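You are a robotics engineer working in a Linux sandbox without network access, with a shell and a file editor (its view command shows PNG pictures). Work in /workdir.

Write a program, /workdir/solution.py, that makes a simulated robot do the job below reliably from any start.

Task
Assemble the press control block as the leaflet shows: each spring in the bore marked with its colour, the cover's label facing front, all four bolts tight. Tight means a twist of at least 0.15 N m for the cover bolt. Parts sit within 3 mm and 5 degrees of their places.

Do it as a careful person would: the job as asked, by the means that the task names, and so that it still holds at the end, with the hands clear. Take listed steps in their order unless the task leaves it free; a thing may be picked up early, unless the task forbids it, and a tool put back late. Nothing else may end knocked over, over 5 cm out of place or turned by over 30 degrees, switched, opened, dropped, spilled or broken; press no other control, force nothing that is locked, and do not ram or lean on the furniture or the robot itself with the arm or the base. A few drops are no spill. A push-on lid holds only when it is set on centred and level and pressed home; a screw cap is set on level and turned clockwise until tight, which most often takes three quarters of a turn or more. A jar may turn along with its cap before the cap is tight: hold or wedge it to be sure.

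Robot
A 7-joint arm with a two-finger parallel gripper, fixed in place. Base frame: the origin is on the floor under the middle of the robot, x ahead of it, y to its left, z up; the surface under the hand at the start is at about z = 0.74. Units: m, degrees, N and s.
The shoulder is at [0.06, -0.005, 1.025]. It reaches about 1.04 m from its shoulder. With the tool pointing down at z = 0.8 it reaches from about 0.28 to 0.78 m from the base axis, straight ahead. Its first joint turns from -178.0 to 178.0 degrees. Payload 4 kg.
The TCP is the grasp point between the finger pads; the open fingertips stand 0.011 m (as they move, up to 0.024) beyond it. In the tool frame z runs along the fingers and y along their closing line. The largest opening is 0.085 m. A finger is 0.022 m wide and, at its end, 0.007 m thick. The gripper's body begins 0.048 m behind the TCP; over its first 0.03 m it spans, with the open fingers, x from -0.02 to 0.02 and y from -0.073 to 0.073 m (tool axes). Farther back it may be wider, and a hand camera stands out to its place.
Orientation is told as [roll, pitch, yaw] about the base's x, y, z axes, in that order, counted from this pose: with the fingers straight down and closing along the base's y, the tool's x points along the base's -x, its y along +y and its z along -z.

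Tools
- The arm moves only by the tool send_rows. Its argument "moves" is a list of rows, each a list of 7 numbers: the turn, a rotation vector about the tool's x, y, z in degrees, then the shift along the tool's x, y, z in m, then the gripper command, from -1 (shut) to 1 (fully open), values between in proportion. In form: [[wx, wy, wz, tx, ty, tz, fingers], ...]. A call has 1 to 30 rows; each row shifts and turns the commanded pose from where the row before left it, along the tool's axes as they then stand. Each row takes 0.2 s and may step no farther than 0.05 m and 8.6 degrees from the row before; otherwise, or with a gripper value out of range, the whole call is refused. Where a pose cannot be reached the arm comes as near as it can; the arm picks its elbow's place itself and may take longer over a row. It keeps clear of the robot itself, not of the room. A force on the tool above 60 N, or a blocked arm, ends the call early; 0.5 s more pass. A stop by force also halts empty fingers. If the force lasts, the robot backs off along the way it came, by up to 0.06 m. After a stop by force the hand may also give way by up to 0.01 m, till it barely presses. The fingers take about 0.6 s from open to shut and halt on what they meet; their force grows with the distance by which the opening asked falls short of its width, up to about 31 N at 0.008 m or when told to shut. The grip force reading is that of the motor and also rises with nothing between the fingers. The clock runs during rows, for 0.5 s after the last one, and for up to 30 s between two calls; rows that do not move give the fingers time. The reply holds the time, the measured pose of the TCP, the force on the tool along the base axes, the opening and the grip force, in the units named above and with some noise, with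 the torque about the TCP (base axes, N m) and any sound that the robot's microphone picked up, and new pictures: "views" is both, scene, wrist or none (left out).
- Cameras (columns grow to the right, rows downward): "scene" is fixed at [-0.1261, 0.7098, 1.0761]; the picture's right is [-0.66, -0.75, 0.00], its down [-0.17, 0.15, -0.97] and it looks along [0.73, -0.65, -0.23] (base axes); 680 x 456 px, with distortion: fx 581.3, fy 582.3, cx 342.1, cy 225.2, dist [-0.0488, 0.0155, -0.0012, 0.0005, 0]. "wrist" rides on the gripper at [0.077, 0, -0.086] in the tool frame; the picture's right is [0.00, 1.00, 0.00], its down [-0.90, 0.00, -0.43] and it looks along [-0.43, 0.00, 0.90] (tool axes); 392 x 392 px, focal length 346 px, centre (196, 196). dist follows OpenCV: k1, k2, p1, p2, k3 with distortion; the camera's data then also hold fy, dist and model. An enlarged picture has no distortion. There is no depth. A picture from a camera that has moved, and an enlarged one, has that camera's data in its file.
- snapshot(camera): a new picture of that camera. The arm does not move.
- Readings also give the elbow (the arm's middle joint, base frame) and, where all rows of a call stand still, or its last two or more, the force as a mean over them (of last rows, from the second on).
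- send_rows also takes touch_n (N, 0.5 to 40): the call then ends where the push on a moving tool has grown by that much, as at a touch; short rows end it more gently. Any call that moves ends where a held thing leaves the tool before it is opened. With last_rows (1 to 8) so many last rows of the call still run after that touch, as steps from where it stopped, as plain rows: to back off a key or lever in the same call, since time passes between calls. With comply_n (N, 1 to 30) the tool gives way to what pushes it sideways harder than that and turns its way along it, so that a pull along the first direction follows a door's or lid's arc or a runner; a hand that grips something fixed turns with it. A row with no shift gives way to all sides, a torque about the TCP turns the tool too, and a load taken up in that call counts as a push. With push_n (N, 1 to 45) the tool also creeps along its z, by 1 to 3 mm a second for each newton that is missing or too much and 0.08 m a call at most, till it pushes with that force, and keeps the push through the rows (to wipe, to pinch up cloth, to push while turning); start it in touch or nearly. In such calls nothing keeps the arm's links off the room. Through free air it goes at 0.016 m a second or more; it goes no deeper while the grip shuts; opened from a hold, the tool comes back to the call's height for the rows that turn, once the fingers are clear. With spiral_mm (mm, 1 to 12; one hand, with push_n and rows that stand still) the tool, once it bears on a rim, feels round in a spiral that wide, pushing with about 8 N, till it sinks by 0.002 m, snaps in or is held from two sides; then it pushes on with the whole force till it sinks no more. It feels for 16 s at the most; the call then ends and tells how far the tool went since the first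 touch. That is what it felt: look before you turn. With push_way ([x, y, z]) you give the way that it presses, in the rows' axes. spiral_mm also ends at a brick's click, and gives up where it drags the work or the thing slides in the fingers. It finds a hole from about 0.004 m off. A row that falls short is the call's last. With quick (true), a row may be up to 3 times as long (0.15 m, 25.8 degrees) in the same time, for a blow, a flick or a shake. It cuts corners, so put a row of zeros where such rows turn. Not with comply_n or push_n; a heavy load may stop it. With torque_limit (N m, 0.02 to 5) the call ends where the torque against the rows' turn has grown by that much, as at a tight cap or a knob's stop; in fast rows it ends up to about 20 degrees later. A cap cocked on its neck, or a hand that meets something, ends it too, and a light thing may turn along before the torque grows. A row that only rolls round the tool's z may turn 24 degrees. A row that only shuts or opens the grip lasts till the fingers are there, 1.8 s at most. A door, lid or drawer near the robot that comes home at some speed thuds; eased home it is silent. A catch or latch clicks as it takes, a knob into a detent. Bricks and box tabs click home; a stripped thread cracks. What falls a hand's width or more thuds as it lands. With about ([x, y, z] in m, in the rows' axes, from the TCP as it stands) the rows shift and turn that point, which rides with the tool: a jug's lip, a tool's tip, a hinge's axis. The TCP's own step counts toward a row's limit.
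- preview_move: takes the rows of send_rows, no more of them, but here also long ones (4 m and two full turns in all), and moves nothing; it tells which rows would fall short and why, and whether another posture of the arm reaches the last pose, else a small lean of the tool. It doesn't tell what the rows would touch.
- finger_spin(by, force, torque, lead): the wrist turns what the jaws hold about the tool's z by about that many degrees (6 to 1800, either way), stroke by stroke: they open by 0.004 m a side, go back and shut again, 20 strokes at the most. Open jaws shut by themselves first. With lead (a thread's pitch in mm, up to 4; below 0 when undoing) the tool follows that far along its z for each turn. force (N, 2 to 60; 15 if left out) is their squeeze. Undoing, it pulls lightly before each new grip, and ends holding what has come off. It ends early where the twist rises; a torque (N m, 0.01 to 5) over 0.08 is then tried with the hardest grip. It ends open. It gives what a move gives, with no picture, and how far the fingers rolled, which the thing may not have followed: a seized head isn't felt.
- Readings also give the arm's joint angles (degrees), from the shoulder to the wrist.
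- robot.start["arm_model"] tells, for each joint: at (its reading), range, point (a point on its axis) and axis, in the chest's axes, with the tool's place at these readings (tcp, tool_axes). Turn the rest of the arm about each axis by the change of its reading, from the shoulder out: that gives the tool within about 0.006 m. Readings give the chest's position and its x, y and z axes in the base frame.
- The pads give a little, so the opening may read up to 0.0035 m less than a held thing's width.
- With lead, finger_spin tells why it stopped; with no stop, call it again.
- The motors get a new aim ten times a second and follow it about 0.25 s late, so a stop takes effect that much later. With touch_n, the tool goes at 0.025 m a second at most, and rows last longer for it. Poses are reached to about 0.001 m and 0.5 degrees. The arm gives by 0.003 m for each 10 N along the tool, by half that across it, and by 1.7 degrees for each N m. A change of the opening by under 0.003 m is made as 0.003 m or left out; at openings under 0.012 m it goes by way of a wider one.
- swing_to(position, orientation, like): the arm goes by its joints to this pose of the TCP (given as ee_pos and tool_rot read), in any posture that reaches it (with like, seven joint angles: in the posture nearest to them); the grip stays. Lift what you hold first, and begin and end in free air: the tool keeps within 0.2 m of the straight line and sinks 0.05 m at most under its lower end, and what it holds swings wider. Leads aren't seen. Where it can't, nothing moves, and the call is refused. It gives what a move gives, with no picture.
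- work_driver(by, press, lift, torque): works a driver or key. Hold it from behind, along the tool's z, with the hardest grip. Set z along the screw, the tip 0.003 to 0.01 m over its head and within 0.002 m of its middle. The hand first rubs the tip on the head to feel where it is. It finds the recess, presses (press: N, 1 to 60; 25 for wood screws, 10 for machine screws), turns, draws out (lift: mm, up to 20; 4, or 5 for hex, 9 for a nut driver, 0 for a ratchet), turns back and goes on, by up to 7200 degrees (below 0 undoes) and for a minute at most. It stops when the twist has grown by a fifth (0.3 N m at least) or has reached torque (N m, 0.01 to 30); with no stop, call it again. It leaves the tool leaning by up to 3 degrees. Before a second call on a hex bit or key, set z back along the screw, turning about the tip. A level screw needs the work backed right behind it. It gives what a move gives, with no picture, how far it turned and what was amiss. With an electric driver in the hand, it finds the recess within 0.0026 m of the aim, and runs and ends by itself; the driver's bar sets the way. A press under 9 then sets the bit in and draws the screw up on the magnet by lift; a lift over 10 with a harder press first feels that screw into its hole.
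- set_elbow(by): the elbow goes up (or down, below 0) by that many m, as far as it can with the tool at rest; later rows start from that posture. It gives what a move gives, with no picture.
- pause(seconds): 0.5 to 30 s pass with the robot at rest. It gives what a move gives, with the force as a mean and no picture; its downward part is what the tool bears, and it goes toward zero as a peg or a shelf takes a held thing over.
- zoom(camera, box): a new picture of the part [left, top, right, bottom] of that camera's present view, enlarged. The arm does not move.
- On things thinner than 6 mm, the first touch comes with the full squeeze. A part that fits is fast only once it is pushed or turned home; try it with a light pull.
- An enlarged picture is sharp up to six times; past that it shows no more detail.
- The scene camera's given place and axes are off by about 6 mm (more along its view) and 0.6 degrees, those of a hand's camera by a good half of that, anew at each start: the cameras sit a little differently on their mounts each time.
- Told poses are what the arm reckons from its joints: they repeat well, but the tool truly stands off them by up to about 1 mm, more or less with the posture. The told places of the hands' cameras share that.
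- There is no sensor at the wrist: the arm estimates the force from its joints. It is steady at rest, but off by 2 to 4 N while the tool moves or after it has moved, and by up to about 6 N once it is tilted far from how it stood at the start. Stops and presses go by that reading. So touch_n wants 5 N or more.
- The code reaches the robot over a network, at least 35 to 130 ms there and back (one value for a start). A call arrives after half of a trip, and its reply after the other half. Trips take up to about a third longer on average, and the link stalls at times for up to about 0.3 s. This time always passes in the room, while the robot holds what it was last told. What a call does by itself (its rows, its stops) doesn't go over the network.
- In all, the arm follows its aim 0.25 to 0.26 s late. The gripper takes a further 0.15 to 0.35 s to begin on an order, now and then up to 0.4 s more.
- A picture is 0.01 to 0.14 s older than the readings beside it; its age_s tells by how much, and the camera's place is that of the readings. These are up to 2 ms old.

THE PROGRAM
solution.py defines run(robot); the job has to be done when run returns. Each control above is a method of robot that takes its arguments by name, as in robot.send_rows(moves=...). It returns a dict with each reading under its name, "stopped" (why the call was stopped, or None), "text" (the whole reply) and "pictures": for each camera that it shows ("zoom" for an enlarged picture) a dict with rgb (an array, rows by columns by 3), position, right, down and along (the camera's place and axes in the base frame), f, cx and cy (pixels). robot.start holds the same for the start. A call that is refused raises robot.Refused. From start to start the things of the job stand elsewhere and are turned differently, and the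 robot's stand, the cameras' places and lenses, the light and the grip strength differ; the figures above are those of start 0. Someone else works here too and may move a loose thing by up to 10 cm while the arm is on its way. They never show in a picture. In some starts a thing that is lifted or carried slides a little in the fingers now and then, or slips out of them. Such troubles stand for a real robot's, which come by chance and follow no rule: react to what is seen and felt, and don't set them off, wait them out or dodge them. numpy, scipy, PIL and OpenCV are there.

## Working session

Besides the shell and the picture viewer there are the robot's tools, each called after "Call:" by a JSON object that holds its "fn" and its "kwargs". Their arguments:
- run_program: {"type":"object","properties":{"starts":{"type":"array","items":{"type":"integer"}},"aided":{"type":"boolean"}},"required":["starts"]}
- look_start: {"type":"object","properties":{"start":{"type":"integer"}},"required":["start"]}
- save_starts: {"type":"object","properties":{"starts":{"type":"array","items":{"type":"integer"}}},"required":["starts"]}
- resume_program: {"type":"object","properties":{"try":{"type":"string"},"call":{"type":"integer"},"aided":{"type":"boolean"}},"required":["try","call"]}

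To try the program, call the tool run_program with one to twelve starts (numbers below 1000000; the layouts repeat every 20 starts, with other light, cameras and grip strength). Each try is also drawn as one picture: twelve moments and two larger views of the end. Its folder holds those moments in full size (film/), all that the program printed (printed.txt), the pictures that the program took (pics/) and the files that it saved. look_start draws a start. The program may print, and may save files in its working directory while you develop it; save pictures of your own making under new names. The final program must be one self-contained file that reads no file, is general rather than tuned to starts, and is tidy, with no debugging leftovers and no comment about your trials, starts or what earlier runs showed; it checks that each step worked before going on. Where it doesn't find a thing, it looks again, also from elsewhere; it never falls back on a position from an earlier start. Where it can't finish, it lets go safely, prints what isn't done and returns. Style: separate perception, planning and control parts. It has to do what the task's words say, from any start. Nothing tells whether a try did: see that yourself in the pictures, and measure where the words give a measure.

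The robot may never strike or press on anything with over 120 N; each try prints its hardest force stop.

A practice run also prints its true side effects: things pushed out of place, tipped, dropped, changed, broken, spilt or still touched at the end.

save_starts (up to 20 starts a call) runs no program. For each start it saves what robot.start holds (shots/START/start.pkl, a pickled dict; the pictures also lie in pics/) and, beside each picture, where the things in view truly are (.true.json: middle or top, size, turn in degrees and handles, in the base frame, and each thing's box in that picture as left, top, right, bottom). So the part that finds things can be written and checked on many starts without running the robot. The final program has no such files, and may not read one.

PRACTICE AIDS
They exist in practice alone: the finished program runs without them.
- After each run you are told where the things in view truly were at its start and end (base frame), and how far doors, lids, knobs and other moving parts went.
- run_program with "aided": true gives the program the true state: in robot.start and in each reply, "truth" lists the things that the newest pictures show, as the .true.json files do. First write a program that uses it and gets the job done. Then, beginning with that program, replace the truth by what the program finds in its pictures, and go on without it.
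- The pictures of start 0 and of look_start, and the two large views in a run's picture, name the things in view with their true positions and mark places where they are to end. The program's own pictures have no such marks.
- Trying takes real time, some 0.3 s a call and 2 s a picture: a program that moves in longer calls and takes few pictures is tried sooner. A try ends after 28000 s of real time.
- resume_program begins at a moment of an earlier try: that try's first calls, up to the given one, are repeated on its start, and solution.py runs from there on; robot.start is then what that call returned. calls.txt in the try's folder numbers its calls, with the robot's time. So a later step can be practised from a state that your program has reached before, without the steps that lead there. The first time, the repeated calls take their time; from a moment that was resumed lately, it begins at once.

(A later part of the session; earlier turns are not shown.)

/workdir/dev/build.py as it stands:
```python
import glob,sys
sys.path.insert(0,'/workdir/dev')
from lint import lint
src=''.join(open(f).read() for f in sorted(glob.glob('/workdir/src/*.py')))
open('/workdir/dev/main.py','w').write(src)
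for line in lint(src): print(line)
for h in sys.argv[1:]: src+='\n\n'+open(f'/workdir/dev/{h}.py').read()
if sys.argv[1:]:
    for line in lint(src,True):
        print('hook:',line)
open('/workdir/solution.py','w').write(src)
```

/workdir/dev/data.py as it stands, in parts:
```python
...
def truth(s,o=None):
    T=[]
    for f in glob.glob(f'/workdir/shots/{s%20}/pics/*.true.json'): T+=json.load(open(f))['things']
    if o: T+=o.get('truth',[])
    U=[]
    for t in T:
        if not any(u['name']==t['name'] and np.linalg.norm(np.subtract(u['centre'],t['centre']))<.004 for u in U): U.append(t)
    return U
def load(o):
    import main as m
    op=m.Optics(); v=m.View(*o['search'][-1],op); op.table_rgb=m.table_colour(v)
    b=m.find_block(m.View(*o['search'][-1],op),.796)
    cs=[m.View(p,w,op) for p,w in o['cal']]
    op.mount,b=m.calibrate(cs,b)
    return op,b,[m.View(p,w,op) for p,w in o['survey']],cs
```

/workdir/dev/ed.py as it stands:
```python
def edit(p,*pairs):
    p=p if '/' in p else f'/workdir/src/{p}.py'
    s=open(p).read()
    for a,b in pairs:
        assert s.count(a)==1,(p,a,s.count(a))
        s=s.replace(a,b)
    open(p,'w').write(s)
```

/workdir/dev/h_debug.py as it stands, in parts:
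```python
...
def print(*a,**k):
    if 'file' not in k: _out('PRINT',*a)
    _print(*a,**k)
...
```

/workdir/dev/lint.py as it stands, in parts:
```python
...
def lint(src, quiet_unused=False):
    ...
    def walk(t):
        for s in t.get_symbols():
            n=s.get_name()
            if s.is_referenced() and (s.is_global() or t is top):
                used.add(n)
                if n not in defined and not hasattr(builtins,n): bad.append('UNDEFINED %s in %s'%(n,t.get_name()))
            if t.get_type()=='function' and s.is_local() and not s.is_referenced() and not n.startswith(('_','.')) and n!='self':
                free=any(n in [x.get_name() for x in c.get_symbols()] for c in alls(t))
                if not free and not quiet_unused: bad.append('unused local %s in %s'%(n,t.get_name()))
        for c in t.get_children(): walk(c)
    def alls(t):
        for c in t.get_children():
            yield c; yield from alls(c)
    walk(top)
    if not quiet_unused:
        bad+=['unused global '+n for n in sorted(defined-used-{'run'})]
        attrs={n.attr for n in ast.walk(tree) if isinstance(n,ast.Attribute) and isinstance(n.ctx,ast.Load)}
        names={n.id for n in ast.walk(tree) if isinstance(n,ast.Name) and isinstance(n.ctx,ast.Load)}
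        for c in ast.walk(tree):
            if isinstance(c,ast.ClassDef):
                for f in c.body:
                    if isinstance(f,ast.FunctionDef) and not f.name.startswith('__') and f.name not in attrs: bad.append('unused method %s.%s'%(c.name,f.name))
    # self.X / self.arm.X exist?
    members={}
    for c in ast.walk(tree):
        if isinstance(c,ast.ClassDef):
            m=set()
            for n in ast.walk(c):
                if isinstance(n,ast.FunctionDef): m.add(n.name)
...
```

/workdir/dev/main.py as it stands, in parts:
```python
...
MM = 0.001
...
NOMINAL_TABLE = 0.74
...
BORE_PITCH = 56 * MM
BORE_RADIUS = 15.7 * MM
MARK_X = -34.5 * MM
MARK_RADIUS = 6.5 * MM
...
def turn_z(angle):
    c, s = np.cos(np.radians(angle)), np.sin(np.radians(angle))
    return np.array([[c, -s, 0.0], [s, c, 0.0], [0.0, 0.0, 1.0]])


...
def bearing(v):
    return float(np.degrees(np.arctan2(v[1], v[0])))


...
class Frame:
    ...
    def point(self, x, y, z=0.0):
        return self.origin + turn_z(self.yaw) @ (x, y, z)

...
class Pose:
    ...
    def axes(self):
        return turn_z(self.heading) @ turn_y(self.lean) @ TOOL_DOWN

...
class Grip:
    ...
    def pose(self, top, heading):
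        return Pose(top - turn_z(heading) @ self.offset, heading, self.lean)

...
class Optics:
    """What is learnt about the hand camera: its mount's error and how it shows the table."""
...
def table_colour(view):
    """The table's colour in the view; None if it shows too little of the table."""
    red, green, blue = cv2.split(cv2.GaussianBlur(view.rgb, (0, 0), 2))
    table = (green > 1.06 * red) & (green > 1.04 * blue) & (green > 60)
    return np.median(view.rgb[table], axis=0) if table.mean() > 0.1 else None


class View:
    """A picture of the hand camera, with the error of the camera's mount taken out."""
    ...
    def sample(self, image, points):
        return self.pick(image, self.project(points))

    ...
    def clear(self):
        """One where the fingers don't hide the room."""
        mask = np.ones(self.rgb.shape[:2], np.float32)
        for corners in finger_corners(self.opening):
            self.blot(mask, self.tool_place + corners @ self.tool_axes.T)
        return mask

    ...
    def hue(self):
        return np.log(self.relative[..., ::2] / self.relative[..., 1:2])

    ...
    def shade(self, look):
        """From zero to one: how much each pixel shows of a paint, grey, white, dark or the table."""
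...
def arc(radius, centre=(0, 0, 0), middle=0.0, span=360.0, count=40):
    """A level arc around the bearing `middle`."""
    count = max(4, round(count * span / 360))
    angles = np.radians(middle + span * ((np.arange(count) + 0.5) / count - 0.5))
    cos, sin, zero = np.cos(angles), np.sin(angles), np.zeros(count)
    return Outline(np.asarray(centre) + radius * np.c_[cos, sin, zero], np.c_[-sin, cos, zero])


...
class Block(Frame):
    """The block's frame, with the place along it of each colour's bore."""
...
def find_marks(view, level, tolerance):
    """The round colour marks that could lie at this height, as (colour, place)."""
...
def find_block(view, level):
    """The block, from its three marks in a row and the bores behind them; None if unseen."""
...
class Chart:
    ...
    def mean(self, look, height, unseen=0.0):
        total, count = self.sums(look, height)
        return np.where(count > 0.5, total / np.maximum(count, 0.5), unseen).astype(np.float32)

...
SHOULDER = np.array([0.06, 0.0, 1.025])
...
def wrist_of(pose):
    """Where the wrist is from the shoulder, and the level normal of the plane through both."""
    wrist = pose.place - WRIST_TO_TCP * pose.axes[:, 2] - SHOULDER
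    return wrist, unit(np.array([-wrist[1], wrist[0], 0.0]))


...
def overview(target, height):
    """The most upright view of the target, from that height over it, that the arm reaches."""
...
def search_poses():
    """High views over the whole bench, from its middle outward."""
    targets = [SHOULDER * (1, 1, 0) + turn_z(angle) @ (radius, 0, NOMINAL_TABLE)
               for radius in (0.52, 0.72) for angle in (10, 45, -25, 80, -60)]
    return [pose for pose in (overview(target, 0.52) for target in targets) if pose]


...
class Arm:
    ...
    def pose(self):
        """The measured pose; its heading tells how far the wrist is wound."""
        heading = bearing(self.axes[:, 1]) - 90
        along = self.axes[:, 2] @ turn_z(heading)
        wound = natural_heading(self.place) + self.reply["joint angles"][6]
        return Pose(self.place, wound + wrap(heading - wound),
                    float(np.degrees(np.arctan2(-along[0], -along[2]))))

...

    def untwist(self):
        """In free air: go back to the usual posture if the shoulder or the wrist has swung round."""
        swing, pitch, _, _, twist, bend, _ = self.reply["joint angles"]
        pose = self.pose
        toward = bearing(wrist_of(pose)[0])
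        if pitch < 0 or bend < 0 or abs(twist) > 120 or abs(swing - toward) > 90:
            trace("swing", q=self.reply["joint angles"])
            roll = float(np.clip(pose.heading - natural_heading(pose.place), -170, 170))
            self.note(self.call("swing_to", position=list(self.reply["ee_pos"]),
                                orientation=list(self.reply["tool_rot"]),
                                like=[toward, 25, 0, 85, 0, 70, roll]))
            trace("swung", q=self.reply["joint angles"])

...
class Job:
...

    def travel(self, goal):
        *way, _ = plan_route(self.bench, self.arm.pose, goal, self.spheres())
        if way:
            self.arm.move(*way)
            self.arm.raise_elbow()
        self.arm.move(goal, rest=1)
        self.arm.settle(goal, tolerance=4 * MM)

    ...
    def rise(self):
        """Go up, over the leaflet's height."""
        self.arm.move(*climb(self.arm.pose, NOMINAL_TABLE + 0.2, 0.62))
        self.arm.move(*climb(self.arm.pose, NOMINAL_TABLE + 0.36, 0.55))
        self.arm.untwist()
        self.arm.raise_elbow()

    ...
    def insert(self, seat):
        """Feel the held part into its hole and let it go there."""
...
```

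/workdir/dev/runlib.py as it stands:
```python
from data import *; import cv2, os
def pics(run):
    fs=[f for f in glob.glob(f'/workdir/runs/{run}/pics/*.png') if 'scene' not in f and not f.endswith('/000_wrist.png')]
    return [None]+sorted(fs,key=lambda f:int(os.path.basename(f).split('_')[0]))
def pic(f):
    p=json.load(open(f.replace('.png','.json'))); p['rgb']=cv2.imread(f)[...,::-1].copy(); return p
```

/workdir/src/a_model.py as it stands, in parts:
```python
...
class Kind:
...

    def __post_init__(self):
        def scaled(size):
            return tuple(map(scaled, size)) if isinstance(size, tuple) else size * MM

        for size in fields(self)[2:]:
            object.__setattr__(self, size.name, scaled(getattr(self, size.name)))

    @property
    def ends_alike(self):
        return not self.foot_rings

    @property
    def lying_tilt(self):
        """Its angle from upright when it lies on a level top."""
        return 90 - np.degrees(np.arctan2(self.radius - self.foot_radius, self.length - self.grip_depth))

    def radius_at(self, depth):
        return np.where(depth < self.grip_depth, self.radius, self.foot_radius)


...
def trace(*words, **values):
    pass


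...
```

View /workdir/dev/t.png

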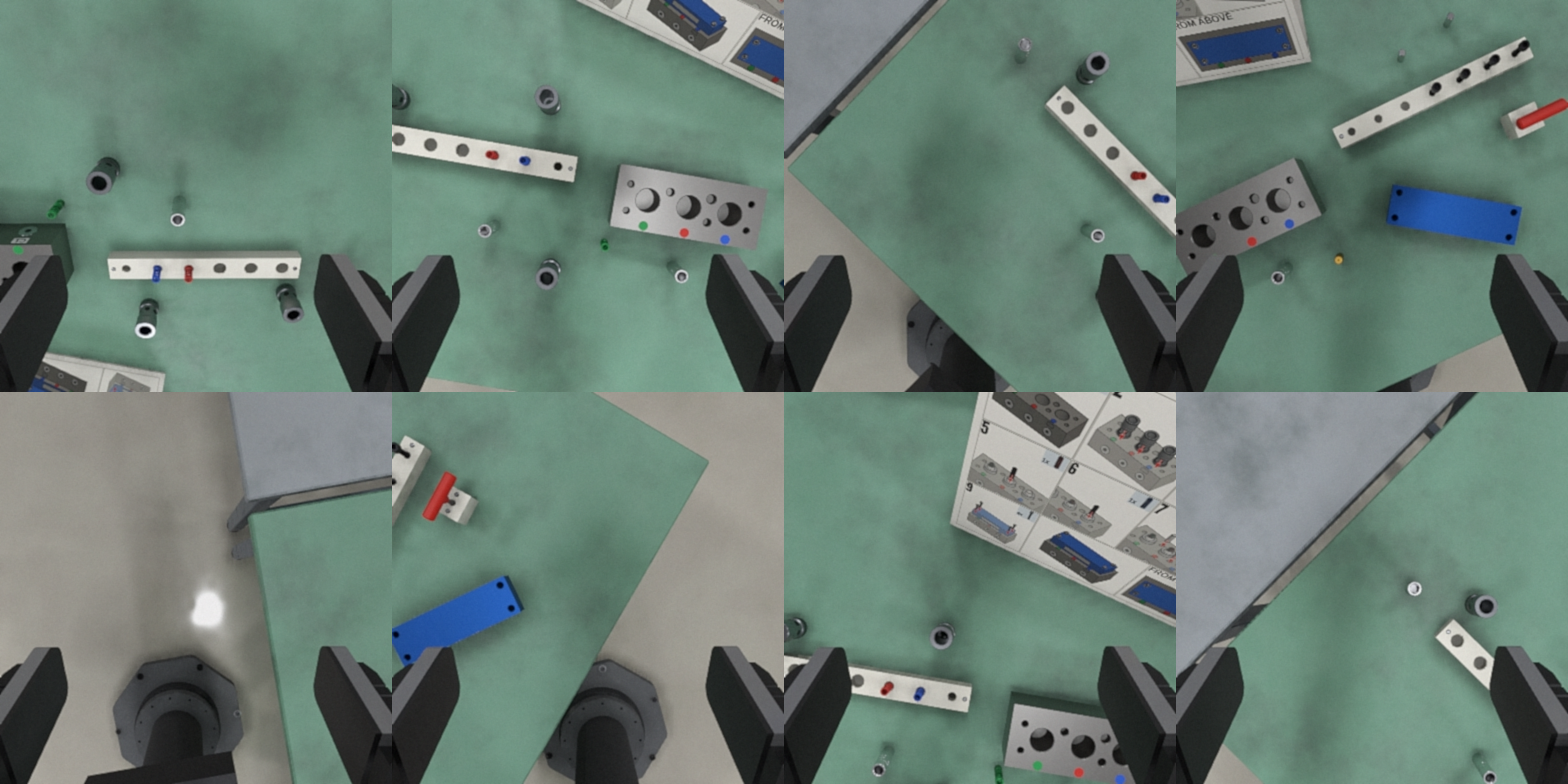

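```bash
cd /workdir && python3 - <<'EOF'
import sys; sys.path.insert(0,'dev')
from ed import edit
edit('dev/lint.py',("if s.is_referenced() and (s.is_global() or t is top):","if s.is_referenced() and (t is top or s.is_global() and not s.is_parameter()):"),
("            if t.get_type()=='function' and s.is_local() and not s.is_referenced() and not n.startswith(('_','.')) and n!='self':\n                free=any(n in [x.get_name() for x in c.get_symbols()] for c in alls(t))\n                if not free and not quiet_unused: bad.append('unused local %s in %s'%(n,t.get_name()))\n",""),
("    if not quiet_unused:\n","""    if not quiet_unused:
        for f in ast.walk(tree):
            if isinstance(f,ast.FunctionDef) and f.name!='trace':
                loads={n.id for n in ast.walk(f) if isinstance(n,ast.Name) and isinstance(n.ctx,ast.Load)}
                stores={n.id for n in ast.walk(f) if isinstance(n,ast.Name) and isinstance(n.ctx,ast.Store)}|{a.arg for a in f.args.args}
                bad+=['unused local %s in %s'%(n,f.name) for n in stores-loads-{'_','self'}]
"""))
edit('a_model',("BORE_RADIUS = 15.7 * MM\n",""))
EOF
python3 dev/build.py h_debug; cat dev/data.py; cd dev; python3 - <<'EOF'
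from runlib import *
import main as M
P=pics('036_start42')
o=M.Optics()
for n in (1,3,6):
    v=M.View(pic(P[n]),0.085,o); o.table_rgb=v.table_rgb=M.table_colour(v); print(o.table_rgb)
    print([(c,np.round(p*1000)) for c,p in M.find_marks(v,.796,.4)], M.find_block(v,.796))
v=M.View(pic(P[1]),0.085,o)
for c,(x,y) in zip(M.COLOURS,((251,226),(292,233),(333,240))):
    print(c,v.rgb[y,x],v.hue[y,x],v.shade(c)[y,x]); print(np.round(v.shade(c)[y-7:y+8,x-7:x+8]*9).astype(int))
EOF
```

```text
import sys,glob,pickle,json,re; sys.path.insert(0,'/workdir/dev')
import numpy as np
def surveys():
    out={}
    for f in sorted(glob.glob('/workdir/runs/*/survey.pkl')):
        o=pickle.load(open(f,'rb')); s=int(re.search(r'start(\d+)',f).group(1))
        if o['survey']: out[s]=o
    return dict(sorted(out.items()))
def truth(s,o=None):
    T=[]
    for f in glob.glob(f'/workdir/shots/{s%20}/pics/*.true.json'): T+=json.load(open(f))['things']
    if o: T+=o.get('truth',[])
    U=[]
    for t in T:
        if not any(u['name']==t['name'] and np.linalg.norm(np.subtract(u['centre'],t['centre']))<.004 for u in U): U.append(t)
    return U
def load(o):
    import main as m
    op=m.Optics(); v=m.View(*o['search'][-1],op); op.table_rgb=m.table_colour(v)
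    b=m.find_block(m.View(*o['search'][-1],op),.796)
    cs=[m.View(p,w,op) for p,w in o['cal']]
    op.mount,b=m.calibrate(cs,b)
    return op,b,[m.View(p,w,op) for p,w in o['survey']],cs
[110. 144. 127.]
[('green', array([546.,   8., 796.])), ('red', array([546., -49., 796.])), ('red', array([ 767., -129.,  796.])), ('blue', array([605., 179., 796.]))] None
[ 94. 124. 109.]
[('red', array([ 765., -149.,  796.])), ('blue', array([ 547., -104.,  796.]))] None
[104. 137. 120.]
[('green', array([545.,   6., 796.])), ('red', array([545., -50., 796.]))] None
green [ 59. 156.  90.] [-0.64626557 -0.3958365 ] 1.0
[[0 0 0 0 0 0 0 0 0 0 0 0 0 0 0]
 [0 0 0 0 0 0 0 0 0 0 0 0 0 0 0]
 [0 0 0 0 0 0 0 0 0 0 0 0 0 0 0]
 [0 0 0 0 0 0 3 4 2 0 0 0 0 0 0]
 [0 0 0 0 1 7 9 9 9 6 0 0 0 0 0]
 [0 0 0 0 6 9 9 9 9 9 4 0 0 0 0]
 [0 0 0 0 8 9 9 9 9 9 6 0 0 0 0]
 [0 0 0 0 8 9 9 9 9 9 5 0 0 0 0]
 [0 0 0 0 5 9 9 9 9 8 1 0 0 0 0]
 [0 0 0 0 0 5 9 9 7 3 0 0 0 0 0]
 [0 0 0 0 0 0 1 2 0 0 0 0 0 0 0]
 [0 0 0 0 0 0 0 0 0 0 0 0 0 0 0]
 [0 0 0 0 0 0 0 0 0 0 0 0 0 0 0]
 [0 0 0 0 0 0 0 0 0 0 0 0 0 0 0]
 [0 0 0 0 0 0 0 0 0 0 0 0 0 0 0]]
red [197.  66.  60.] [1.3038249  0.04586476] 1.0
[[0 0 0 0 0 0 0 0 0 0 0 0 0 0 0]
 [0 0 0 0 0 0 0 0 0 0 0 0 0 0 0]
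 [0 0 0 0 0 1 3 3 3 1 0 0 0 0 0]
 [0 0 0 0 3 7 9 9 8 6 2 0 0 0 0]
 [0 0 0 2 8 9 9 9 9 9 6 1 0 0 0]
 [0 0 0 5 9 9 9 9 9 9 9 3 0 0 0]
 [0 0 1 6 9 9 9 9 9 9 9 4 0 0 0]
 [0 0 1 6 9 9 9 9 9 9 9 4 0 0 0]
 [0 0 0 4 9 9 9 9 9 9 7 2 0 0 0]
 [0 0 0 1 5 9 9 9 9 8 4 0 0 0 0]
 [0 0 0 0 1 4 6 7 5 3 0 0 0 0 0]
 [0 0 0 0 0 0 1 1 0 0 0 0 0 0 0]
 [0 0 0 0 0 0 0 0 0 0 0 0 0 0 0]
 [0 0 0 0 0 0 0 0 0 0 0 0 0 0 0]
 [0 0 0 0 0 0 0 0 0 0 0 0 0 0 0]]
blue [ 57.  98. 202.] [-0.23114917  0.81674385] 1.0
[[0 0 0 0 0 0 0 0 0 0 0 0 0 0 0]
 [0 0 0 0 0 0 1 1 0 0 0 0 0 0 0]
 [0 0 0 0 2 5 6 6 5 3 0 0 0 0 0]
 [0 0 0 3 7 9 9 9 9 8 3 0 0 0 0]
 [0 0 2 6 9 9 9 9 9 9 7 2 0 0 0]
 [0 0 4 9 9 9 9 9 9 9 9 4 0 0 0]
 [0 0 4 9 9 9 9 9 9 9 9 5 0 0 0]
 [0 0 4 9 9 9 9 9 9 9 9 4 0 0 0]
 [0 0 2 8 9 9 9 9 9 9 7 2 0 0 0]
 [0 0 0 4 9 9 9 9 9 9 4 0 0 0 0]
 [0 0 0 1 4 7 9 9 7 4 1 0 0 0 0]
 [0 0 0 0 0 2 3 3 2 0 0 0 0 0 0]
 [0 0 0 0 0 0 0 0 0 0 0 0 0 0 0]
 [0 0 0 0 0 0 0 0 0 0 0 0 0 0 0]
 [0 0 0 0 0 0 0 0 0 0 0 0 0 0 0]]
```

```bash
cd /workdir/dev; python3 - <<'EOF'
from runlib import *
import main as M
P=pics('036_start42')
o=M.Optics()
v=M.View(pic(P[1]),0.085,o); o.table_rgb=v.table_rgb=M.table_colour(v)
x,y=333,240
print(v.clear[y-7:y+12,x-7:x+8].astype(int))
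im=v.rgb.astype(np.uint8)[...,::-1].copy(); im[v.clear<.5]//=2; im[v.clear<.5,2]+=80
cv2.imwrite('t.png',cv2.resize(im,None,fx=2,fy=2))
EOF
```

```text
[[1 1 1 1 1 1 1 1 1 1 1 1 1 1 1]
 [1 1 1 1 1 1 1 1 1 1 1 1 1 1 1]
 [1 1 1 1 1 1 1 1 1 1 1 1 1 1 1]
 [1 1 1 1 1 1 1 1 1 1 1 1 1 1 1]
 [1 1 1 1 1 1 1 1 1 1 1 1 1 1 1]
 [1 1 1 1 1 1 1 1 1 1 1 1 1 1 1]
 [1 1 1 1 1 1 1 1 1 1 1 1 1 1 1]
 [1 1 1 1 1 1 1 1 1 1 1 1 1 1 1]
 [1 1 1 1 1 1 1 1 1 1 1 1 1 1 1]
 [0 0 0 0 0 0 0 0 0 0 0 0 0 0 0]
 [0 0 0 0 0 0 0 0 0 0 0 0 0 0 0]
 [0 0 0 0 0 0 0 0 0 0 0 0 0 0 0]
 [0 0 0 0 0 0 0 0 0 0 0 0 0 0 0]
 [0 0 0 0 0 0 0 0 0 0 0 0 0 0 0]
 [0 0 0 0 0 0 0 0 0 0 0 0 0 0 0]
 [0 0 0 0 0 0 0 0 0 0 0 0 0 0 0]
 [0 0 0 0 0 0 0 0 0 0 0 0 0 0 0]
 [0 0 0 0 0 0 0 0 0 0 0 0 0 0 0]
 [0 0 0 0 0 0 0 0 0 0 0 0 0 0 0]]
```

View /workdir/dev/t.png

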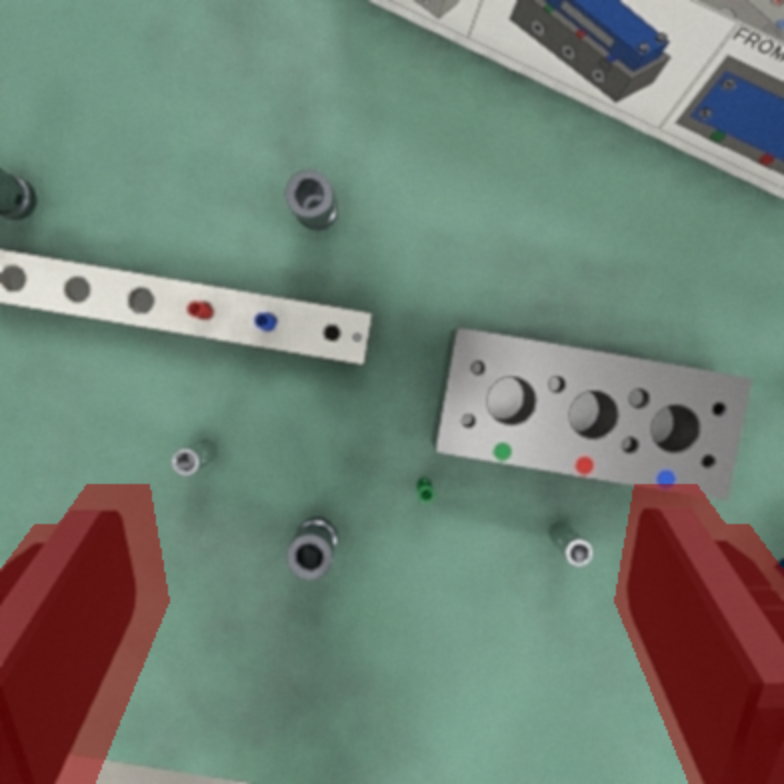

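```bash
cd /workdir && python3 - <<'EOF'
import sys; sys.path.insert(0,'dev')
from ed import edit
edit('f_reach',('''    targets = [SHOULDER * (1, 1, 0) + turn_z(angle) @ (radius, 0, NOMINAL_TABLE)
               for radius in (0.52, 0.72) for angle in (10, 45, -25, 80, -60)]
''','''    targets = [SHOULDER * (1, 1, 0) + turn_z(angle + stagger) @ (radius, 0, NOMINAL_TABLE)
               for radius, stagger in ((0.43, 0), (0.55, -15), (0.32, -15), (0.68, 0))
               for angle in (10, 40, -20, -50, 70)]
'''))
EOF
python3 dev/build.py h_debug; cd dev; cat > check_search.py <<'EOF'
from data import *
import main as M
def fake(pose):
    ax=pose.axes@M.CAMERA_AXES
    return M.View(dict(rgb=np.zeros((392,392,3)),f=346,cx=196,cy=196,right=ax[:,0],down=ax[:,1],along=ax[:,2],position=pose.place+pose.axes@M.CAMERA_PLACE),.085,M.Optics())
def sees(v,b):
    pts=np.vstack([b.point(M.MARK_X,y)+M.arc(.013).points for y in(-.056,0,.056)])
    before=np.array([b.point(M.MARK_X-x,y) for y in np.linspace(-.09,.09,30) for x in (.012,.02,.05,.065)])
    return v.sample(v.clear,pts).min()>.9 and v.sample(v.clear,before).mean()>.4
V=[fake(p) for p in M.search_poses()]; print(len(V))
rng=np.random.default_rng(0)
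for s in range(20):
    t=[t for t in truth(s) if 'block' in t['name'] or 'manifold' in t['name']][0]
    b=M.Block(np.r_[t['centre'][:2],.796],0,{}); b.yaw=(t['yaw']+45)%90-45 if abs((t['yaw']+45)%90-45-M.bearing(b.origin))<50 else (t['yaw']+45)%90-45
    hit=[i for i,v in enumerate(V) if sees(v,b)]
    n=[];n2=[]
    W=[fake(p) for p in [M.overview(b.point(x+M.MARK_X,y),.36) for x,y in [(0, 0), (-0.1, 0.1), (-0.1, -0.1), (0, 0.18), (0, -0.18), (0.1, 0)]] if p]
    for k in range(150):
        a=rng.uniform(0,6.3); c=M.Block(b.origin+rng.uniform(0.03,.1)*np.array([np.cos(a),np.sin(a),0]),b.yaw+rng.uniform(-25,25),{})
        n.append(sum(sees(v,c) for v in V)); n2.append(sum(sees(v,c) for v in W))
    print(s,np.round(b.origin[:2],2),round(b.yaw),hit,'moved min',min(n),'again min',min(n2),np.mean(np.array(n2)==0))
EOF
python3 check_search.py; cd ..; grep -n -B12 -A12 "falls short" runs/036_start55/trace.txt | cut -c1-250
```

```text
20
51-249 p47 took width=30.4 short=0.0 
52-257 p47 elbow q=[-49.8, 88.0, -68.0, 119.7, 10.5, 13.5, 93.8] to=[-22.6, 59.4, -20.8, 120.6, -80.1, 52.8, 175.1] 
53-263 p47 set down short=0.0 
54-280 p50 standing cage level=739.6 share=0.77 foot=0.0 look=1.0 
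55-280 p50 standing cage level=739.6 share=0.05 foot=1.0 look=1.0 
56-280 p50 EXAM cage views=3.0 near=[444.52, 255.88, 766.6] mid=[444.38, 256.39, 766.6] tilt=0.0 az=0.0 TRUE [0.445, 0.257, 0.767] tilt=0 yaw=161.0
57-287 p50 elbow q=[-1.7, 51.8, -61.6, 99.0, -128.8, -62.3, 136.5] to=[23.5, 36.0, -15.4, 100.0, -167.4, -45.7, 168.8] 
58-288 p51 locate cage share=0.84 moved=[-0.31, 0.26, 0.0] painted=1.0 
59-288 p51 plan cage in the blue bore lean=0.0 roll=0.0 top=[444.07, 256.65, 793.6] 
60-298 p51 took width=31.3 short=0.0 
61-302 p51 elbow q=[-14.9, 83.9, -110.6, 87.2, -95.6, -110.6, 175.3] to=[-14.9, 83.8, -110.6, 87.2, -95.7, -110.5, 175.3] 
62-306 p51 short goal=[0.58, 0.1, 0.89] h=270.41 l=0.0 at=[0.54, 0.16, 0.88] q=[-13.0, 88.3, -117.4, 87.8, -90.6, -117.4, 175.4] 
63:306 p51 PRINT cage in the blue bore: the arm falls short of its pose
64-312 p51 elbow q=[-6.3, 74.1, -97.2, 97.2, -106.5, -94.9, 121.1] to=[27.7, 32.3, -8.9, 98.4, -173.7, -49.8, 174.5] 
65-318 p51 set down short=0.0 
66-322 p51 swing q=[-1.2, 33.1, -66.4, 69.8, -149.8, -94.8, 154.8] 
67-336 p51 swung q=[33.1, 20.5, -0.8, 71.2, 0.4, 88.3, -0.3] 
68-342 p52 block moved=[0.02, -0.01, 0.0] yaw=0.02 
69-369 p64 stock 13 [('cage', [0.445, 0.257])] 
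70-369 p64 lead cage best=0.75 at=[444.52, 257.32, 793.6] 
71-384 p67 standing cage level=739.6 share=0.81 foot=0.0 look=1.0 
72-384 p67 standing cage level=739.6 share=0.11 foot=1.0 look=1.0 
73-384 p67 EXAM cage views=3.0 near=[444.52, 257.32, 793.6] mid=[444.45, 257.56, 766.6] tilt=0.0 az=0.0 TRUE [0.444, 0.257, 0.767] tilt=0 yaw=160.0
74-388 p68 locate cage share=0.81 moved=[-0.54, 0.04, 0.0] painted=1.0 
75-388 p68 plan cage in the blue bore lean=0.0 roll=0.0 top=[443.91, 257.6, 793.6] Traceback (most recent call last):
  File "/workdir/dev/check_search.py", line 13, in <module>
    t=[t for t in truth(s) if 'block' in t['name'] or 'manifold' in t['name']][0]
      ~~~~~~~~~~~~~~~~~~~~~~~~~~~~~~~~~~~~~~~~~~~~~~~~~~~~~~~~~~~~~~~~~~~~~~~~^^^
IndexError: list index out of range
```

```bash
cd /workdir/dev; python3 - <<'EOF'
import pickle,sys
sys.path.insert(0,'.')
from data import *
print(sorted({t['name'] for t in truth(0)}))
EOF
cat mk_benches.py; sed -n 44,57p ../runs/036_start55/trace.txt | cut -c1-250; awk '$1>240 && $1<290' ../runs/036_start55/joints.txt | cut -c1-170
```

```text
['blue control cover', 'blue poppet spring', 'brass orifice', 'cover bolt', 'dowel pin', 'green poppet spring', 'hollow poppet', 'red poppet spring', 'valve cage']
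from exam import *
def plain(b):
    P=lambda s:(s.frame.origin,s.frame.yaw,s.half,s.radius)
    return dict(block=(b.block.origin,b.block.yaw,b.block.bore_y),leaflet=b.leaflet and (b.leaflet.frame.origin,b.leaflet.frame.yaw),cover=b.cover and (b.cover.origin,b.cover.yaw),racks=[P(s) for s in b.racks],key=[P(s) for s in b.key],parts=[(p.kind.name,p.top,p.axis) for p in b.parts],filled=[],covered=False,free=b.free)
out={}
for s,o in surveys().items():
    op,b,V,_=load(o); B=m.survey_bench(m.Chart(V,b),m.Bench(b)); out[s]=plain(B)
    T=[t for t in truth(s,o) if 'control cover' in t['name']]
    print(s,len(B.parts),[k.name for k in B.missing()],len(B.racks),len(B.key),len(B.free),'cover yaw err',T and round(m.wrap(B.cover.yaw-90-T[0]['yaw'])),round(m.label_evidence(V,B.cover),2))
pickle.dump(out,open('benches.pkl','wb'))
230 p47 standing cage level=739.6 share=0.02 foot=1.0 look=1.0 
230 p47 free cage score=0.45 tilt=87.37 mid=[435.18, 254.18, 758.02] 
230 p47 flat cage score=0.43 level=739.6 
230 p47 ribs a=[0.01, 0.01, 0.01] b=[0.51, 0.52, 0.49] 
230 p47 EXAM cage views=3.0 near=[444.52, 255.88, 755.1] mid=[435.68, 253.79, 755.1] tilt=90.0 az=107.7 TRUE [0.439, 0.255, 0.756] tilt=90 yaw=-160.0
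230 p47 righting lean=-20.0 roll=73.34 width=31.0 down=70.0 to=[443.72, 245.36, 769.26] 
241 p47 elbow q=[18.7, 51.8, -47.8, 93.6, 53.8, 74.2, 21.4] to=[35.0, 42.9, -17.8, 94.5, 34.1, 60.4, 36.6] 
249 p47 took width=30.4 short=0.0 
257 p47 elbow q=[-49.8, 88.0, -68.0, 119.7, 10.5, 13.5, 93.8] to=[-22.6, 59.4, -20.8, 120.6, -80.1, 52.8, 175.1] 
263 p47 set down short=0.0 
280 p50 standing cage level=739.6 share=0.77 foot=0.0 look=1.0 
280 p50 standing cage level=739.6 share=0.05 foot=1.0 look=1.0 
280 p50 EXAM cage views=3.0 near=[444.52, 255.88, 766.6] mid=[444.38, 256.39, 766.6] tilt=0.0 az=0.0 TRUE [0.445, 0.257, 0.767] tilt=0 yaw=161.0
287 p50 elbow q=[-1.7, 51.8, -61.6, 99.0, -128.8, -62.3, 136.5] to=[23.5, 36.0, -15.4, 100.0, -167.4, -45.7, 168.8] 
240.8 set_elbow [0.4347, 0.2555, 0.8241] [35.0, 42.9, -17.8, 94.5, 34.1, 60.4, 36.6]
241.9 send_rows [0.4349, 0.2559, 0.8085] [35.0, 44.4, -17.6, 95.1, 34.9, 58.4, 36.1]
244.3 send_rows [0.4354, 0.2562, 0.7653] [36.0, 48.8, -15.9, 96.1, 37.1, 53.4, 33.3]
245.3 send_rows [0.4347, 0.2556, 0.7664] [36.4, 48.7, -15.6, 96.0, 37.1, 53.8, 32.6]
246.3 send_rows [0.4347, 0.256, 0.7652] [36.0, 48.8, -15.8, 96.0, 36.9, 53.5, 32.9]
247.4 send_rows [0.4346, 0.2561, 0.7663] [36.5, 48.7, -15.6, 96.2, 37.3, 53.6, 32.8]
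248.7 send_rows [0.4348, 0.2562, 0.7664] [36.5, 48.7, -15.6, 96.2, 37.3, 53.6, 32.7]
252.7 send_rows [0.4442, 0.2447, 0.8393] [-49.8, 88.0, -68.0, 119.7, 10.5, 13.5, 93.8]
257.2 set_elbow [0.4437, 0.2441, 0.8385] [-22.6, 59.4, -20.8, 120.6, -80.1, 52.8, 175.1]
258.5 send_rows [0.4442, 0.2448, 0.7996] [-32.9, 71.2, -35.0, 118.2, -72.9, 37.0, 175.0]
259.5 send_rows [0.4437, 0.2456, 0.7992] [-32.8, 71.3, -35.1, 118.3, -73.2, 36.9, 175.3]
260.6 send_rows [0.4433, 0.244, 0.8] [-32.9, 70.9, -35.2, 118.6, -73.3, 36.5, 175.5]
261.6 send_rows [0.444, 0.2448, 0.7994] [-32.4, 70.7, -34.8, 118.0, -72.4, 37.0, 174.4]
263.4 send_rows [0.4434, 0.2453, 0.7694] [-35.9, 78.5, -38.7, 116.1, -68.3, 31.4, 175.4]
264.7 send_rows [0.4432, 0.2454, 0.7696] [-35.9, 78.5, -38.7, 116.2, -68.4, 31.4, 175.4]
265.5 send_rows [0.4438, 0.2453, 0.8091] [-39.3, 75.5, -45.6, 118.6, -63.1, 26.7, 166.2]
271.3 send_rows [0.4116, 0.2584, 0.8965] [24.4, 25.2, -35.1, 118.8, -121.1, -43.6, 72.6]
272.4 send_rows [0.4127, 0.2593, 0.8958] [24.4, 25.4, -35.1, 118.5, -121.0, -43.6, 72.7]
274.8 send_rows [0.4661, 0.2702, 0.8972] [-1.5, 49.6, -65.3, 89.9, -133.2, -71.3, 141.8]
278.7 send_rows [0.3627, 0.2646, 0.8711] [59.1, 36.2, -24.0, 133.5, -92.5, -63.8, 16.0]
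279.8 send_rows [0.3611, 0.2647, 0.8707] [59.2, 36.2, -24.1, 133.9, -92.1, -63.8, 14.8]
284.2 send_rows [0.4437, 0.2559, 0.8375] [-1.7, 51.8, -61.6, 99.0, -128.8, -62.3, 136.5]
286.6 set_elbow [0.4434, 0.2557, 0.8377] [23.5, 36.0, -15.4, 100.0, -167.4, -45.7, 168.8]
287.7 send_rows [0.4446, 0.2567, 0.8379] [23.4, 36.1, -15.5, 99.7, -167.3, -45.9, 168.7]
289.1 send_rows [0.4439, 0.2559, 0.8385] [22.1, 36.3, -17.5, 99.8, -165.6, -46.2, 167.3]
```

```bash
cd /workdir && python3 - <<'EOF'
import sys; sys.path.insert(0,'dev')
from ed import edit
edit('h_arm',('''    def untwist(self):
        """In free air: go back to the usual posture if the shoulder or the wrist has swung round."""
        swing, pitch, _, _, twist, bend, _ = self.reply["joint angles"]
        pose = self.pose
        toward = bearing(wrist_of(pose)[0])
        if pitch < 0 or bend < 0 or abs(twist) > 120 or abs(swing - toward) > 90:
            trace("swing", q=self.reply["joint angles"])
            roll =''','''    @property
    def twisted(self):
        """Whether the shoulder or the wrist has swung round from the usual posture."""
        swing, pitch, _, _, twist, bend, _ = self.reply["joint angles"]
        return pitch < 0 or bend < 0 or abs(twist) > 120 or abs(swing - bearing(wrist_of(self.pose)[0])) > 90

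    def untwist(self):
        """In free air: go back to the usual posture."""
        if self.twisted:
            trace("swing", q=self.reply["joint angles"])
            pose = self.pose
            roll ='''),("like=[toward, 25,","like=[bearing(wrist_of(pose)[0]), 25,"))
edit('i_job',('''    def travel(self, goal):
''','''    def travel(self, goal):
        if self.arm.twisted and not self.held:
            self.rise()
'''))
edit('dev/check_search.py',('''    t=[t for t in truth(s) if 'block' in t['name'] or 'manifold' in t['name']][0]
    b=M.Block(np.r_[t['centre'][:2],.796],0,{}); b.yaw=(t['yaw']+45)%90-45 if abs((t['yaw']+45)%90-45-M.bearing(b.origin))<50 else (t['yaw']+45)%90-45
''','''    b=M.Block(*pickle.load(open('benches.pkl','rb'))[s]['block'])
'''))
EOF
python3 dev/build.py h_debug; cd dev; python3 check_search.py
```

```text
20
0 [0.58 0.15] 0 [0, 1, 6, 11, 15] moved min 2 again min 1 0.0
1 [0.58 0.05] 0 [0, 10, 11, 15] moved min 3 again min 1 0.0
2 [ 0.58 -0.05] 0 [0, 2, 5, 10] moved min 2 again min 1 0.0
3 [0.58 0.05] 0 [0, 10, 11, 15] moved min 3 again min 1 0.0
4 [0.63 0.1 ] 0 [0, 5, 6, 10, 11, 15] moved min 3 again min 1 0.0
5 [0.58 0.1 ] 0 [0, 10, 11, 15] moved min 3 again min 1 0.0
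6 [0.58 0.05] 0 [0, 5, 10, 11, 15] moved min 3 again min 1 0.0
7 [0.58 0.1 ] 0 [0, 10, 11, 15] moved min 3 again min 2 0.0
8 [0.58 0.15] 0 [0, 1, 6, 11, 15] moved min 3 again min 2 0.0
9 [ 0.63 -0.  ] 0 [0, 2, 5, 10] moved min 2 again min 1 0.0
10 [0.58 0.05] 0 [0, 5, 10, 11, 15] moved min 2 again min 1 0.0
11 [0.58 0.1 ] 0 [0, 10, 11, 15] moved min 3 again min 1 0.0
12 [0.58 0.05] 0 [0, 10, 11, 15] moved min 3 again min 1 0.0
13 [ 0.58 -0.05] 0 [0, 2, 5, 10] moved min 3 again min 1 0.0
14 [0.58 0.15] 0 [0, 1, 6, 11, 15] moved min 3 again min 2 0.0
15 [0.58 0.15] 0 [0, 1, 6, 11, 15] moved min 2 again min 1 0.0
16 [0.63 0.15] 0 [0, 6, 11, 15] moved min 2 again min 1 0.0
17 [0.58 0.05] 0 [0, 10, 11, 15] moved min 2 again min 1 0.0
18 [0.58 0.  ] 0 [0, 2, 5, 10, 15] moved min 3 again min 1 0.0
19 [0.45 0.45] 45 [1, 4, 9, 14] moved min 2 again min 1 0.0
```

Call:
{"fn": "run_program", "kwargs": {"starts": [42,29,4,5], "aided": true}}

```text
start 42: the program ran to its end; ended at 954 s after 660 calls; force stops 0; side effects: none; picture: runs/037_start42/film.png
truly, at the start (base frame, m): valve cage middle [0.662, 0.38, 0.767], turned -160.0 degrees; hollow poppet middle [0.612, 0.465, 0.767], turned 168.0 degrees; green poppet spring middle [0.504, 0.05, 0.759], turned -29.0 degrees; valve cage middle [0.692, 0.162, 0.767], turned 121.0 degrees; hollow poppet middle [0.502, 0.215, 0.767], turned -71.0 degrees; red poppet spring middle [0.605, 0.227, 0.766], turned -90.0 degrees; valve cage middle [0.452, 0.123, 0.767], turned 153.0 degrees; hollow poppet middle [0.486, -0.058, 0.767], turned 174.0 degrees; blue poppet spring middle [0.605, 0.181, 0.766], turned -90.0 degrees; dowel pin middle [0.692, -0.344, 0.755], turned -160.0 degrees; dowel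 pin middle [0.708, -0.425, 0.755], turned -169.0 degrees; brass orifice middle [0.467, -0.138, 0.752], turned 141.0 degrees; blue control cover middle [0.457, -0.315, 0.756], turned -125.0 degrees; cover bolt middle [0.625, -0.36, 0.771], turned -90.0 degrees; cover bolt middle [0.625, -0.402, 0.771], turned -90.0 degrees; cover bolt middle [0.625, -0.444, 0.771], turned -90.0 degrees
truly, at the end (base frame, m): blue control cover middle [0.58, -0.05, 0.812], turned -90.0 degrees; cover bolt middle [0.562, -0.132, 0.809], turned -136.0 degrees; cover bolt middle [0.598, 0.032, 0.809], turned -123.0 degrees; cover bolt middle [0.562, 0.032, 0.809], turned 48.0 degrees; cover bolt middle [0.598, -0.132, 0.809], turned -151.0 degrees; steel press block middle [0.58, -0.05, 0.768], turned -90.0 degrees; press control leaflet middle [0.891, -0.047, 0.873], turned -105.0 degrees; red hex key middle [0.535, -0.46, 0.785], turned -90.0 degrees
The block is assembled.
sim 954 real 1250 pics 82

start 29: the program ran to its end; ended at 963 s after 676 calls; force stops 0; side effects: none; picture: runs/037_start29/film.png
truly, at the start (base frame, m): valve cage middle [0.511, 0.368, 0.767], turned -15.0 degrees; hollow poppet middle [0.859, 0.316, 0.767], turned 68.0 degrees; green poppet spring middle [0.66, 0.148, 0.759], turned 67.0 degrees; valve cage middle [0.51, 0.0, 0.767], turned -27.0 degrees; hollow poppet middle [0.624, 0.182, 0.767], turned 76.0 degrees; red poppet spring middle [0.655, 0.277, 0.766], turned -90.0 degrees; valve cage middle [0.756, 0.13, 0.767], turned 7.0 degrees; hollow poppet middle [0.391, 0.138, 0.767], turned -83.0 degrees; blue poppet spring middle [0.655, 0.231, 0.766], turned -90.0 degrees; dowel pin middle [0.766,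 -0.46, 0.755], turned -121.0 degrees; brass orifice middle [0.764, 0.016, 0.752], turned -36.0 degrees; blue control cover middle [0.467, -0.134, 0.756], turned -123.0 degrees; cover bolt middle [0.675, -0.31, 0.771], turned -90.0 degrees; cover bolt middle [0.675, -0.352, 0.771], turned -90.0 degrees; cover bolt middle [0.675, -0.394, 0.771], turned -90.0 degrees; cover bolt middle [0.675, -0.436, 0.771], turned -90.0 degrees
truly, at the end (base frame, m): blue control cover middle [0.63, 0.0, 0.812], turned -90.0 degrees; cover bolt middle [0.648, 0.082, 0.809], turned 42.0 degrees; cover bolt middle [0.612, -0.082, 0.809], turned -130.0 degrees; cover bolt middle [0.612, 0.082, 0.809], turned 52.0 degrees; cover bolt middle [0.648, -0.082, 0.809], turned -148.0 degrees; steel press block middle [0.63, 0.0, 0.768], turned -90.0 degrees; press control leaflet middle [0.949, -0.032, 0.873], turned -106.0 degrees; red hex key middle [0.585, -0.41, 0.785], turned -90.0 degrees
The block is assembled.
sim 963 real 1275 pics 81

start 4: the program ran to its end; ended at 1355 s after 879 calls; force stops 0; side effects: none; picture: runs/037_start4/film.png
truly, at the start (base frame, m): valve cage middle [0.577, 0.399, 0.767], turned 100.0 degrees; hollow poppet middle [0.718, 0.224, 0.767], turned 0.0 degrees; green poppet spring middle [0.655, 0.285, 0.766], turned -90.0 degrees; valve cage middle [0.763, 0.166, 0.767], turned -109.0 degrees; hollow poppet middle [0.434, 0.207, 0.767], turned 50.0 degrees; red poppet spring middle [0.655, 0.377, 0.766], turned -90.0 degrees; valve cage middle [0.805, 0.391, 0.767], turned -85.0 degrees; hollow poppet middle [0.746, 0.112, 0.767], turned -20.0 degrees; blue poppet spring middle [0.655, 0.331, 0.766], turned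 -90.0 degrees; dowel pin middle [0.485, -0.132, 0.755], turned 161.0 degrees; dowel pin middle [0.77, -0.204, 0.755], turned -71.0 degrees; blue control cover middle [0.602, -0.117, 0.756], turned -103.0 degrees; cover bolt middle [0.675, -0.21, 0.771], turned -90.0 degrees; cover bolt middle [0.675, -0.252, 0.771], turned -90.0 degrees; cover bolt middle [0.675, -0.294, 0.771], turned -90.0 degrees; cover bolt middle [0.675, -0.336, 0.771], turned -90.0 degrees
truly, at the end (base frame, m): blue control cover middle [0.63, 0.101, 0.812], turned -90.0 degrees; cover bolt middle [0.612, 0.182, 0.809], turned -3.0 degrees; cover bolt middle [0.612, 0.018, 0.809], turned -151.0 degrees; cover bolt middle [0.648, 0.182, 0.809], turned 46.0 degrees; cover bolt middle [0.648, 0.018, 0.809], turned -132.0 degrees; steel press block middle [0.63, 0.1, 0.768], turned -90.0 degrees; red hex key middle [0.585, -0.31, 0.785], turned -90.0 degrees
cage in the blue bore: it slipped out of the fingers
cage in the blue bore: the fingers met something on their way down
The block is assembled.
sim 1355 real 1849 pics 132

start 5: the program ran to its end; ended at 500 s after 384 calls; force stops 0; side effects: none; picture: runs/037_start5/film.png
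truly, at the start (base frame, m): valve cage middle [0.687, 0.406, 0.767], turned -149.0 degrees; hollow poppet middle [0.544, 0.595, 0.767], turned -139.0 degrees; green poppet spring middle [0.538, 0.254, 0.759], turned -110.0 degrees; valve cage middle [0.512, 0.523, 0.767], turned -61.0 degrees; hollow poppet middle [0.443, 0.126, 0.767], turned 120.0 degrees; red poppet spring middle [0.605, 0.377, 0.766], turned -90.0 degrees; valve cage middle [0.674, 0.284, 0.767], turned -93.0 degrees; hollow poppet middle [0.768, 0.463, 0.767], turned -158.0 degrees; blue poppet spring middle [0.605, 0.331, 0.766], turned -90.0 degrees; dowel pin middle [0.65, 0.002, 0.755], turned -107.0 degrees; dowel pin middle [0.613, -0.05, 0.755], turned -60.0 degrees; brass orifice middle [0.638, -0.377, 0.752], turned 131.0 degrees; blue control cover middle [0.438, -0.046, 0.756], turned -123.0 degrees; cover bolt middle [0.625, -0.21, 0.771], turned -90.0 degrees; cover bolt middle [0.625, -0.252, 0.771], turned -90.0 degrees; cover bolt middle [0.625, -0.294, 0.771], turned -90.0 degrees
truly, at the end (base frame, m): valve cage middle [0.58, 0.044, 0.779], turned -102.0 degrees; hollow poppet middle [0.544, 0.595, 0.767], turned -139.0 degrees; green poppet spring middle [0.538, 0.254, 0.759], turned -110.0 degrees; valve cage middle [0.58, 0.156, 0.779], turned -21.0 degrees; hollow poppet middle [0.485, 0.102, 0.749], turned -160.0 degrees; red poppet spring middle [0.605, 0.377, 0.766], turned -90.0 degrees; valve cage middle [0.58, 0.101, 0.779], turned -69.0 degrees; hollow poppet middle [0.768, 0.463, 0.767], turned -158.0 degrees; blue poppet spring middle [0.605, 0.331, 0.766], turned -90.0 degrees; dowel pin middle [0.65, 0.002, 0.755], turned -107.0 degrees; dowel pin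 middle [0.613, -0.05, 0.755], turned -60.0 degrees; brass orifice middle [0.638, -0.377, 0.752], turned 131.0 degrees; blue control cover middle [0.438, -0.046, 0.756], turned -123.0 degrees; cover bolt middle [0.625, -0.21, 0.771], turned -90.0 degrees; cover bolt middle [0.625, -0.252, 0.771], turned -90.0 degrees; cover bolt middle [0.625, -0.294, 0.771], turned -90.0 degrees
poppet in the green bore: it slipped out of the fingers
poppet in the green bore: the fingers met something on their way down
poppet in the green bore: the fingers met something on their way down
poppet in the green bore: the fingers met something on their way down
poppet in the green bore: the fingers met something on their way down
poppet in the green bore: the fingers met something on their way down
poppet in the green bore: the fingers met something on their way down
Not done: poppet in the green bore, poppet in the red bore, poppet in the blue bore, green spring, red spring, blue spring, orifice, dowel 1, dowel 2, cover, bolt 1, bolt 2, bolt 3, bolt 4, tightening bolt 1, tightening bolt 2, tightening bolt 3, tightening bolt 4
sim 500 real 496 pics 127
```

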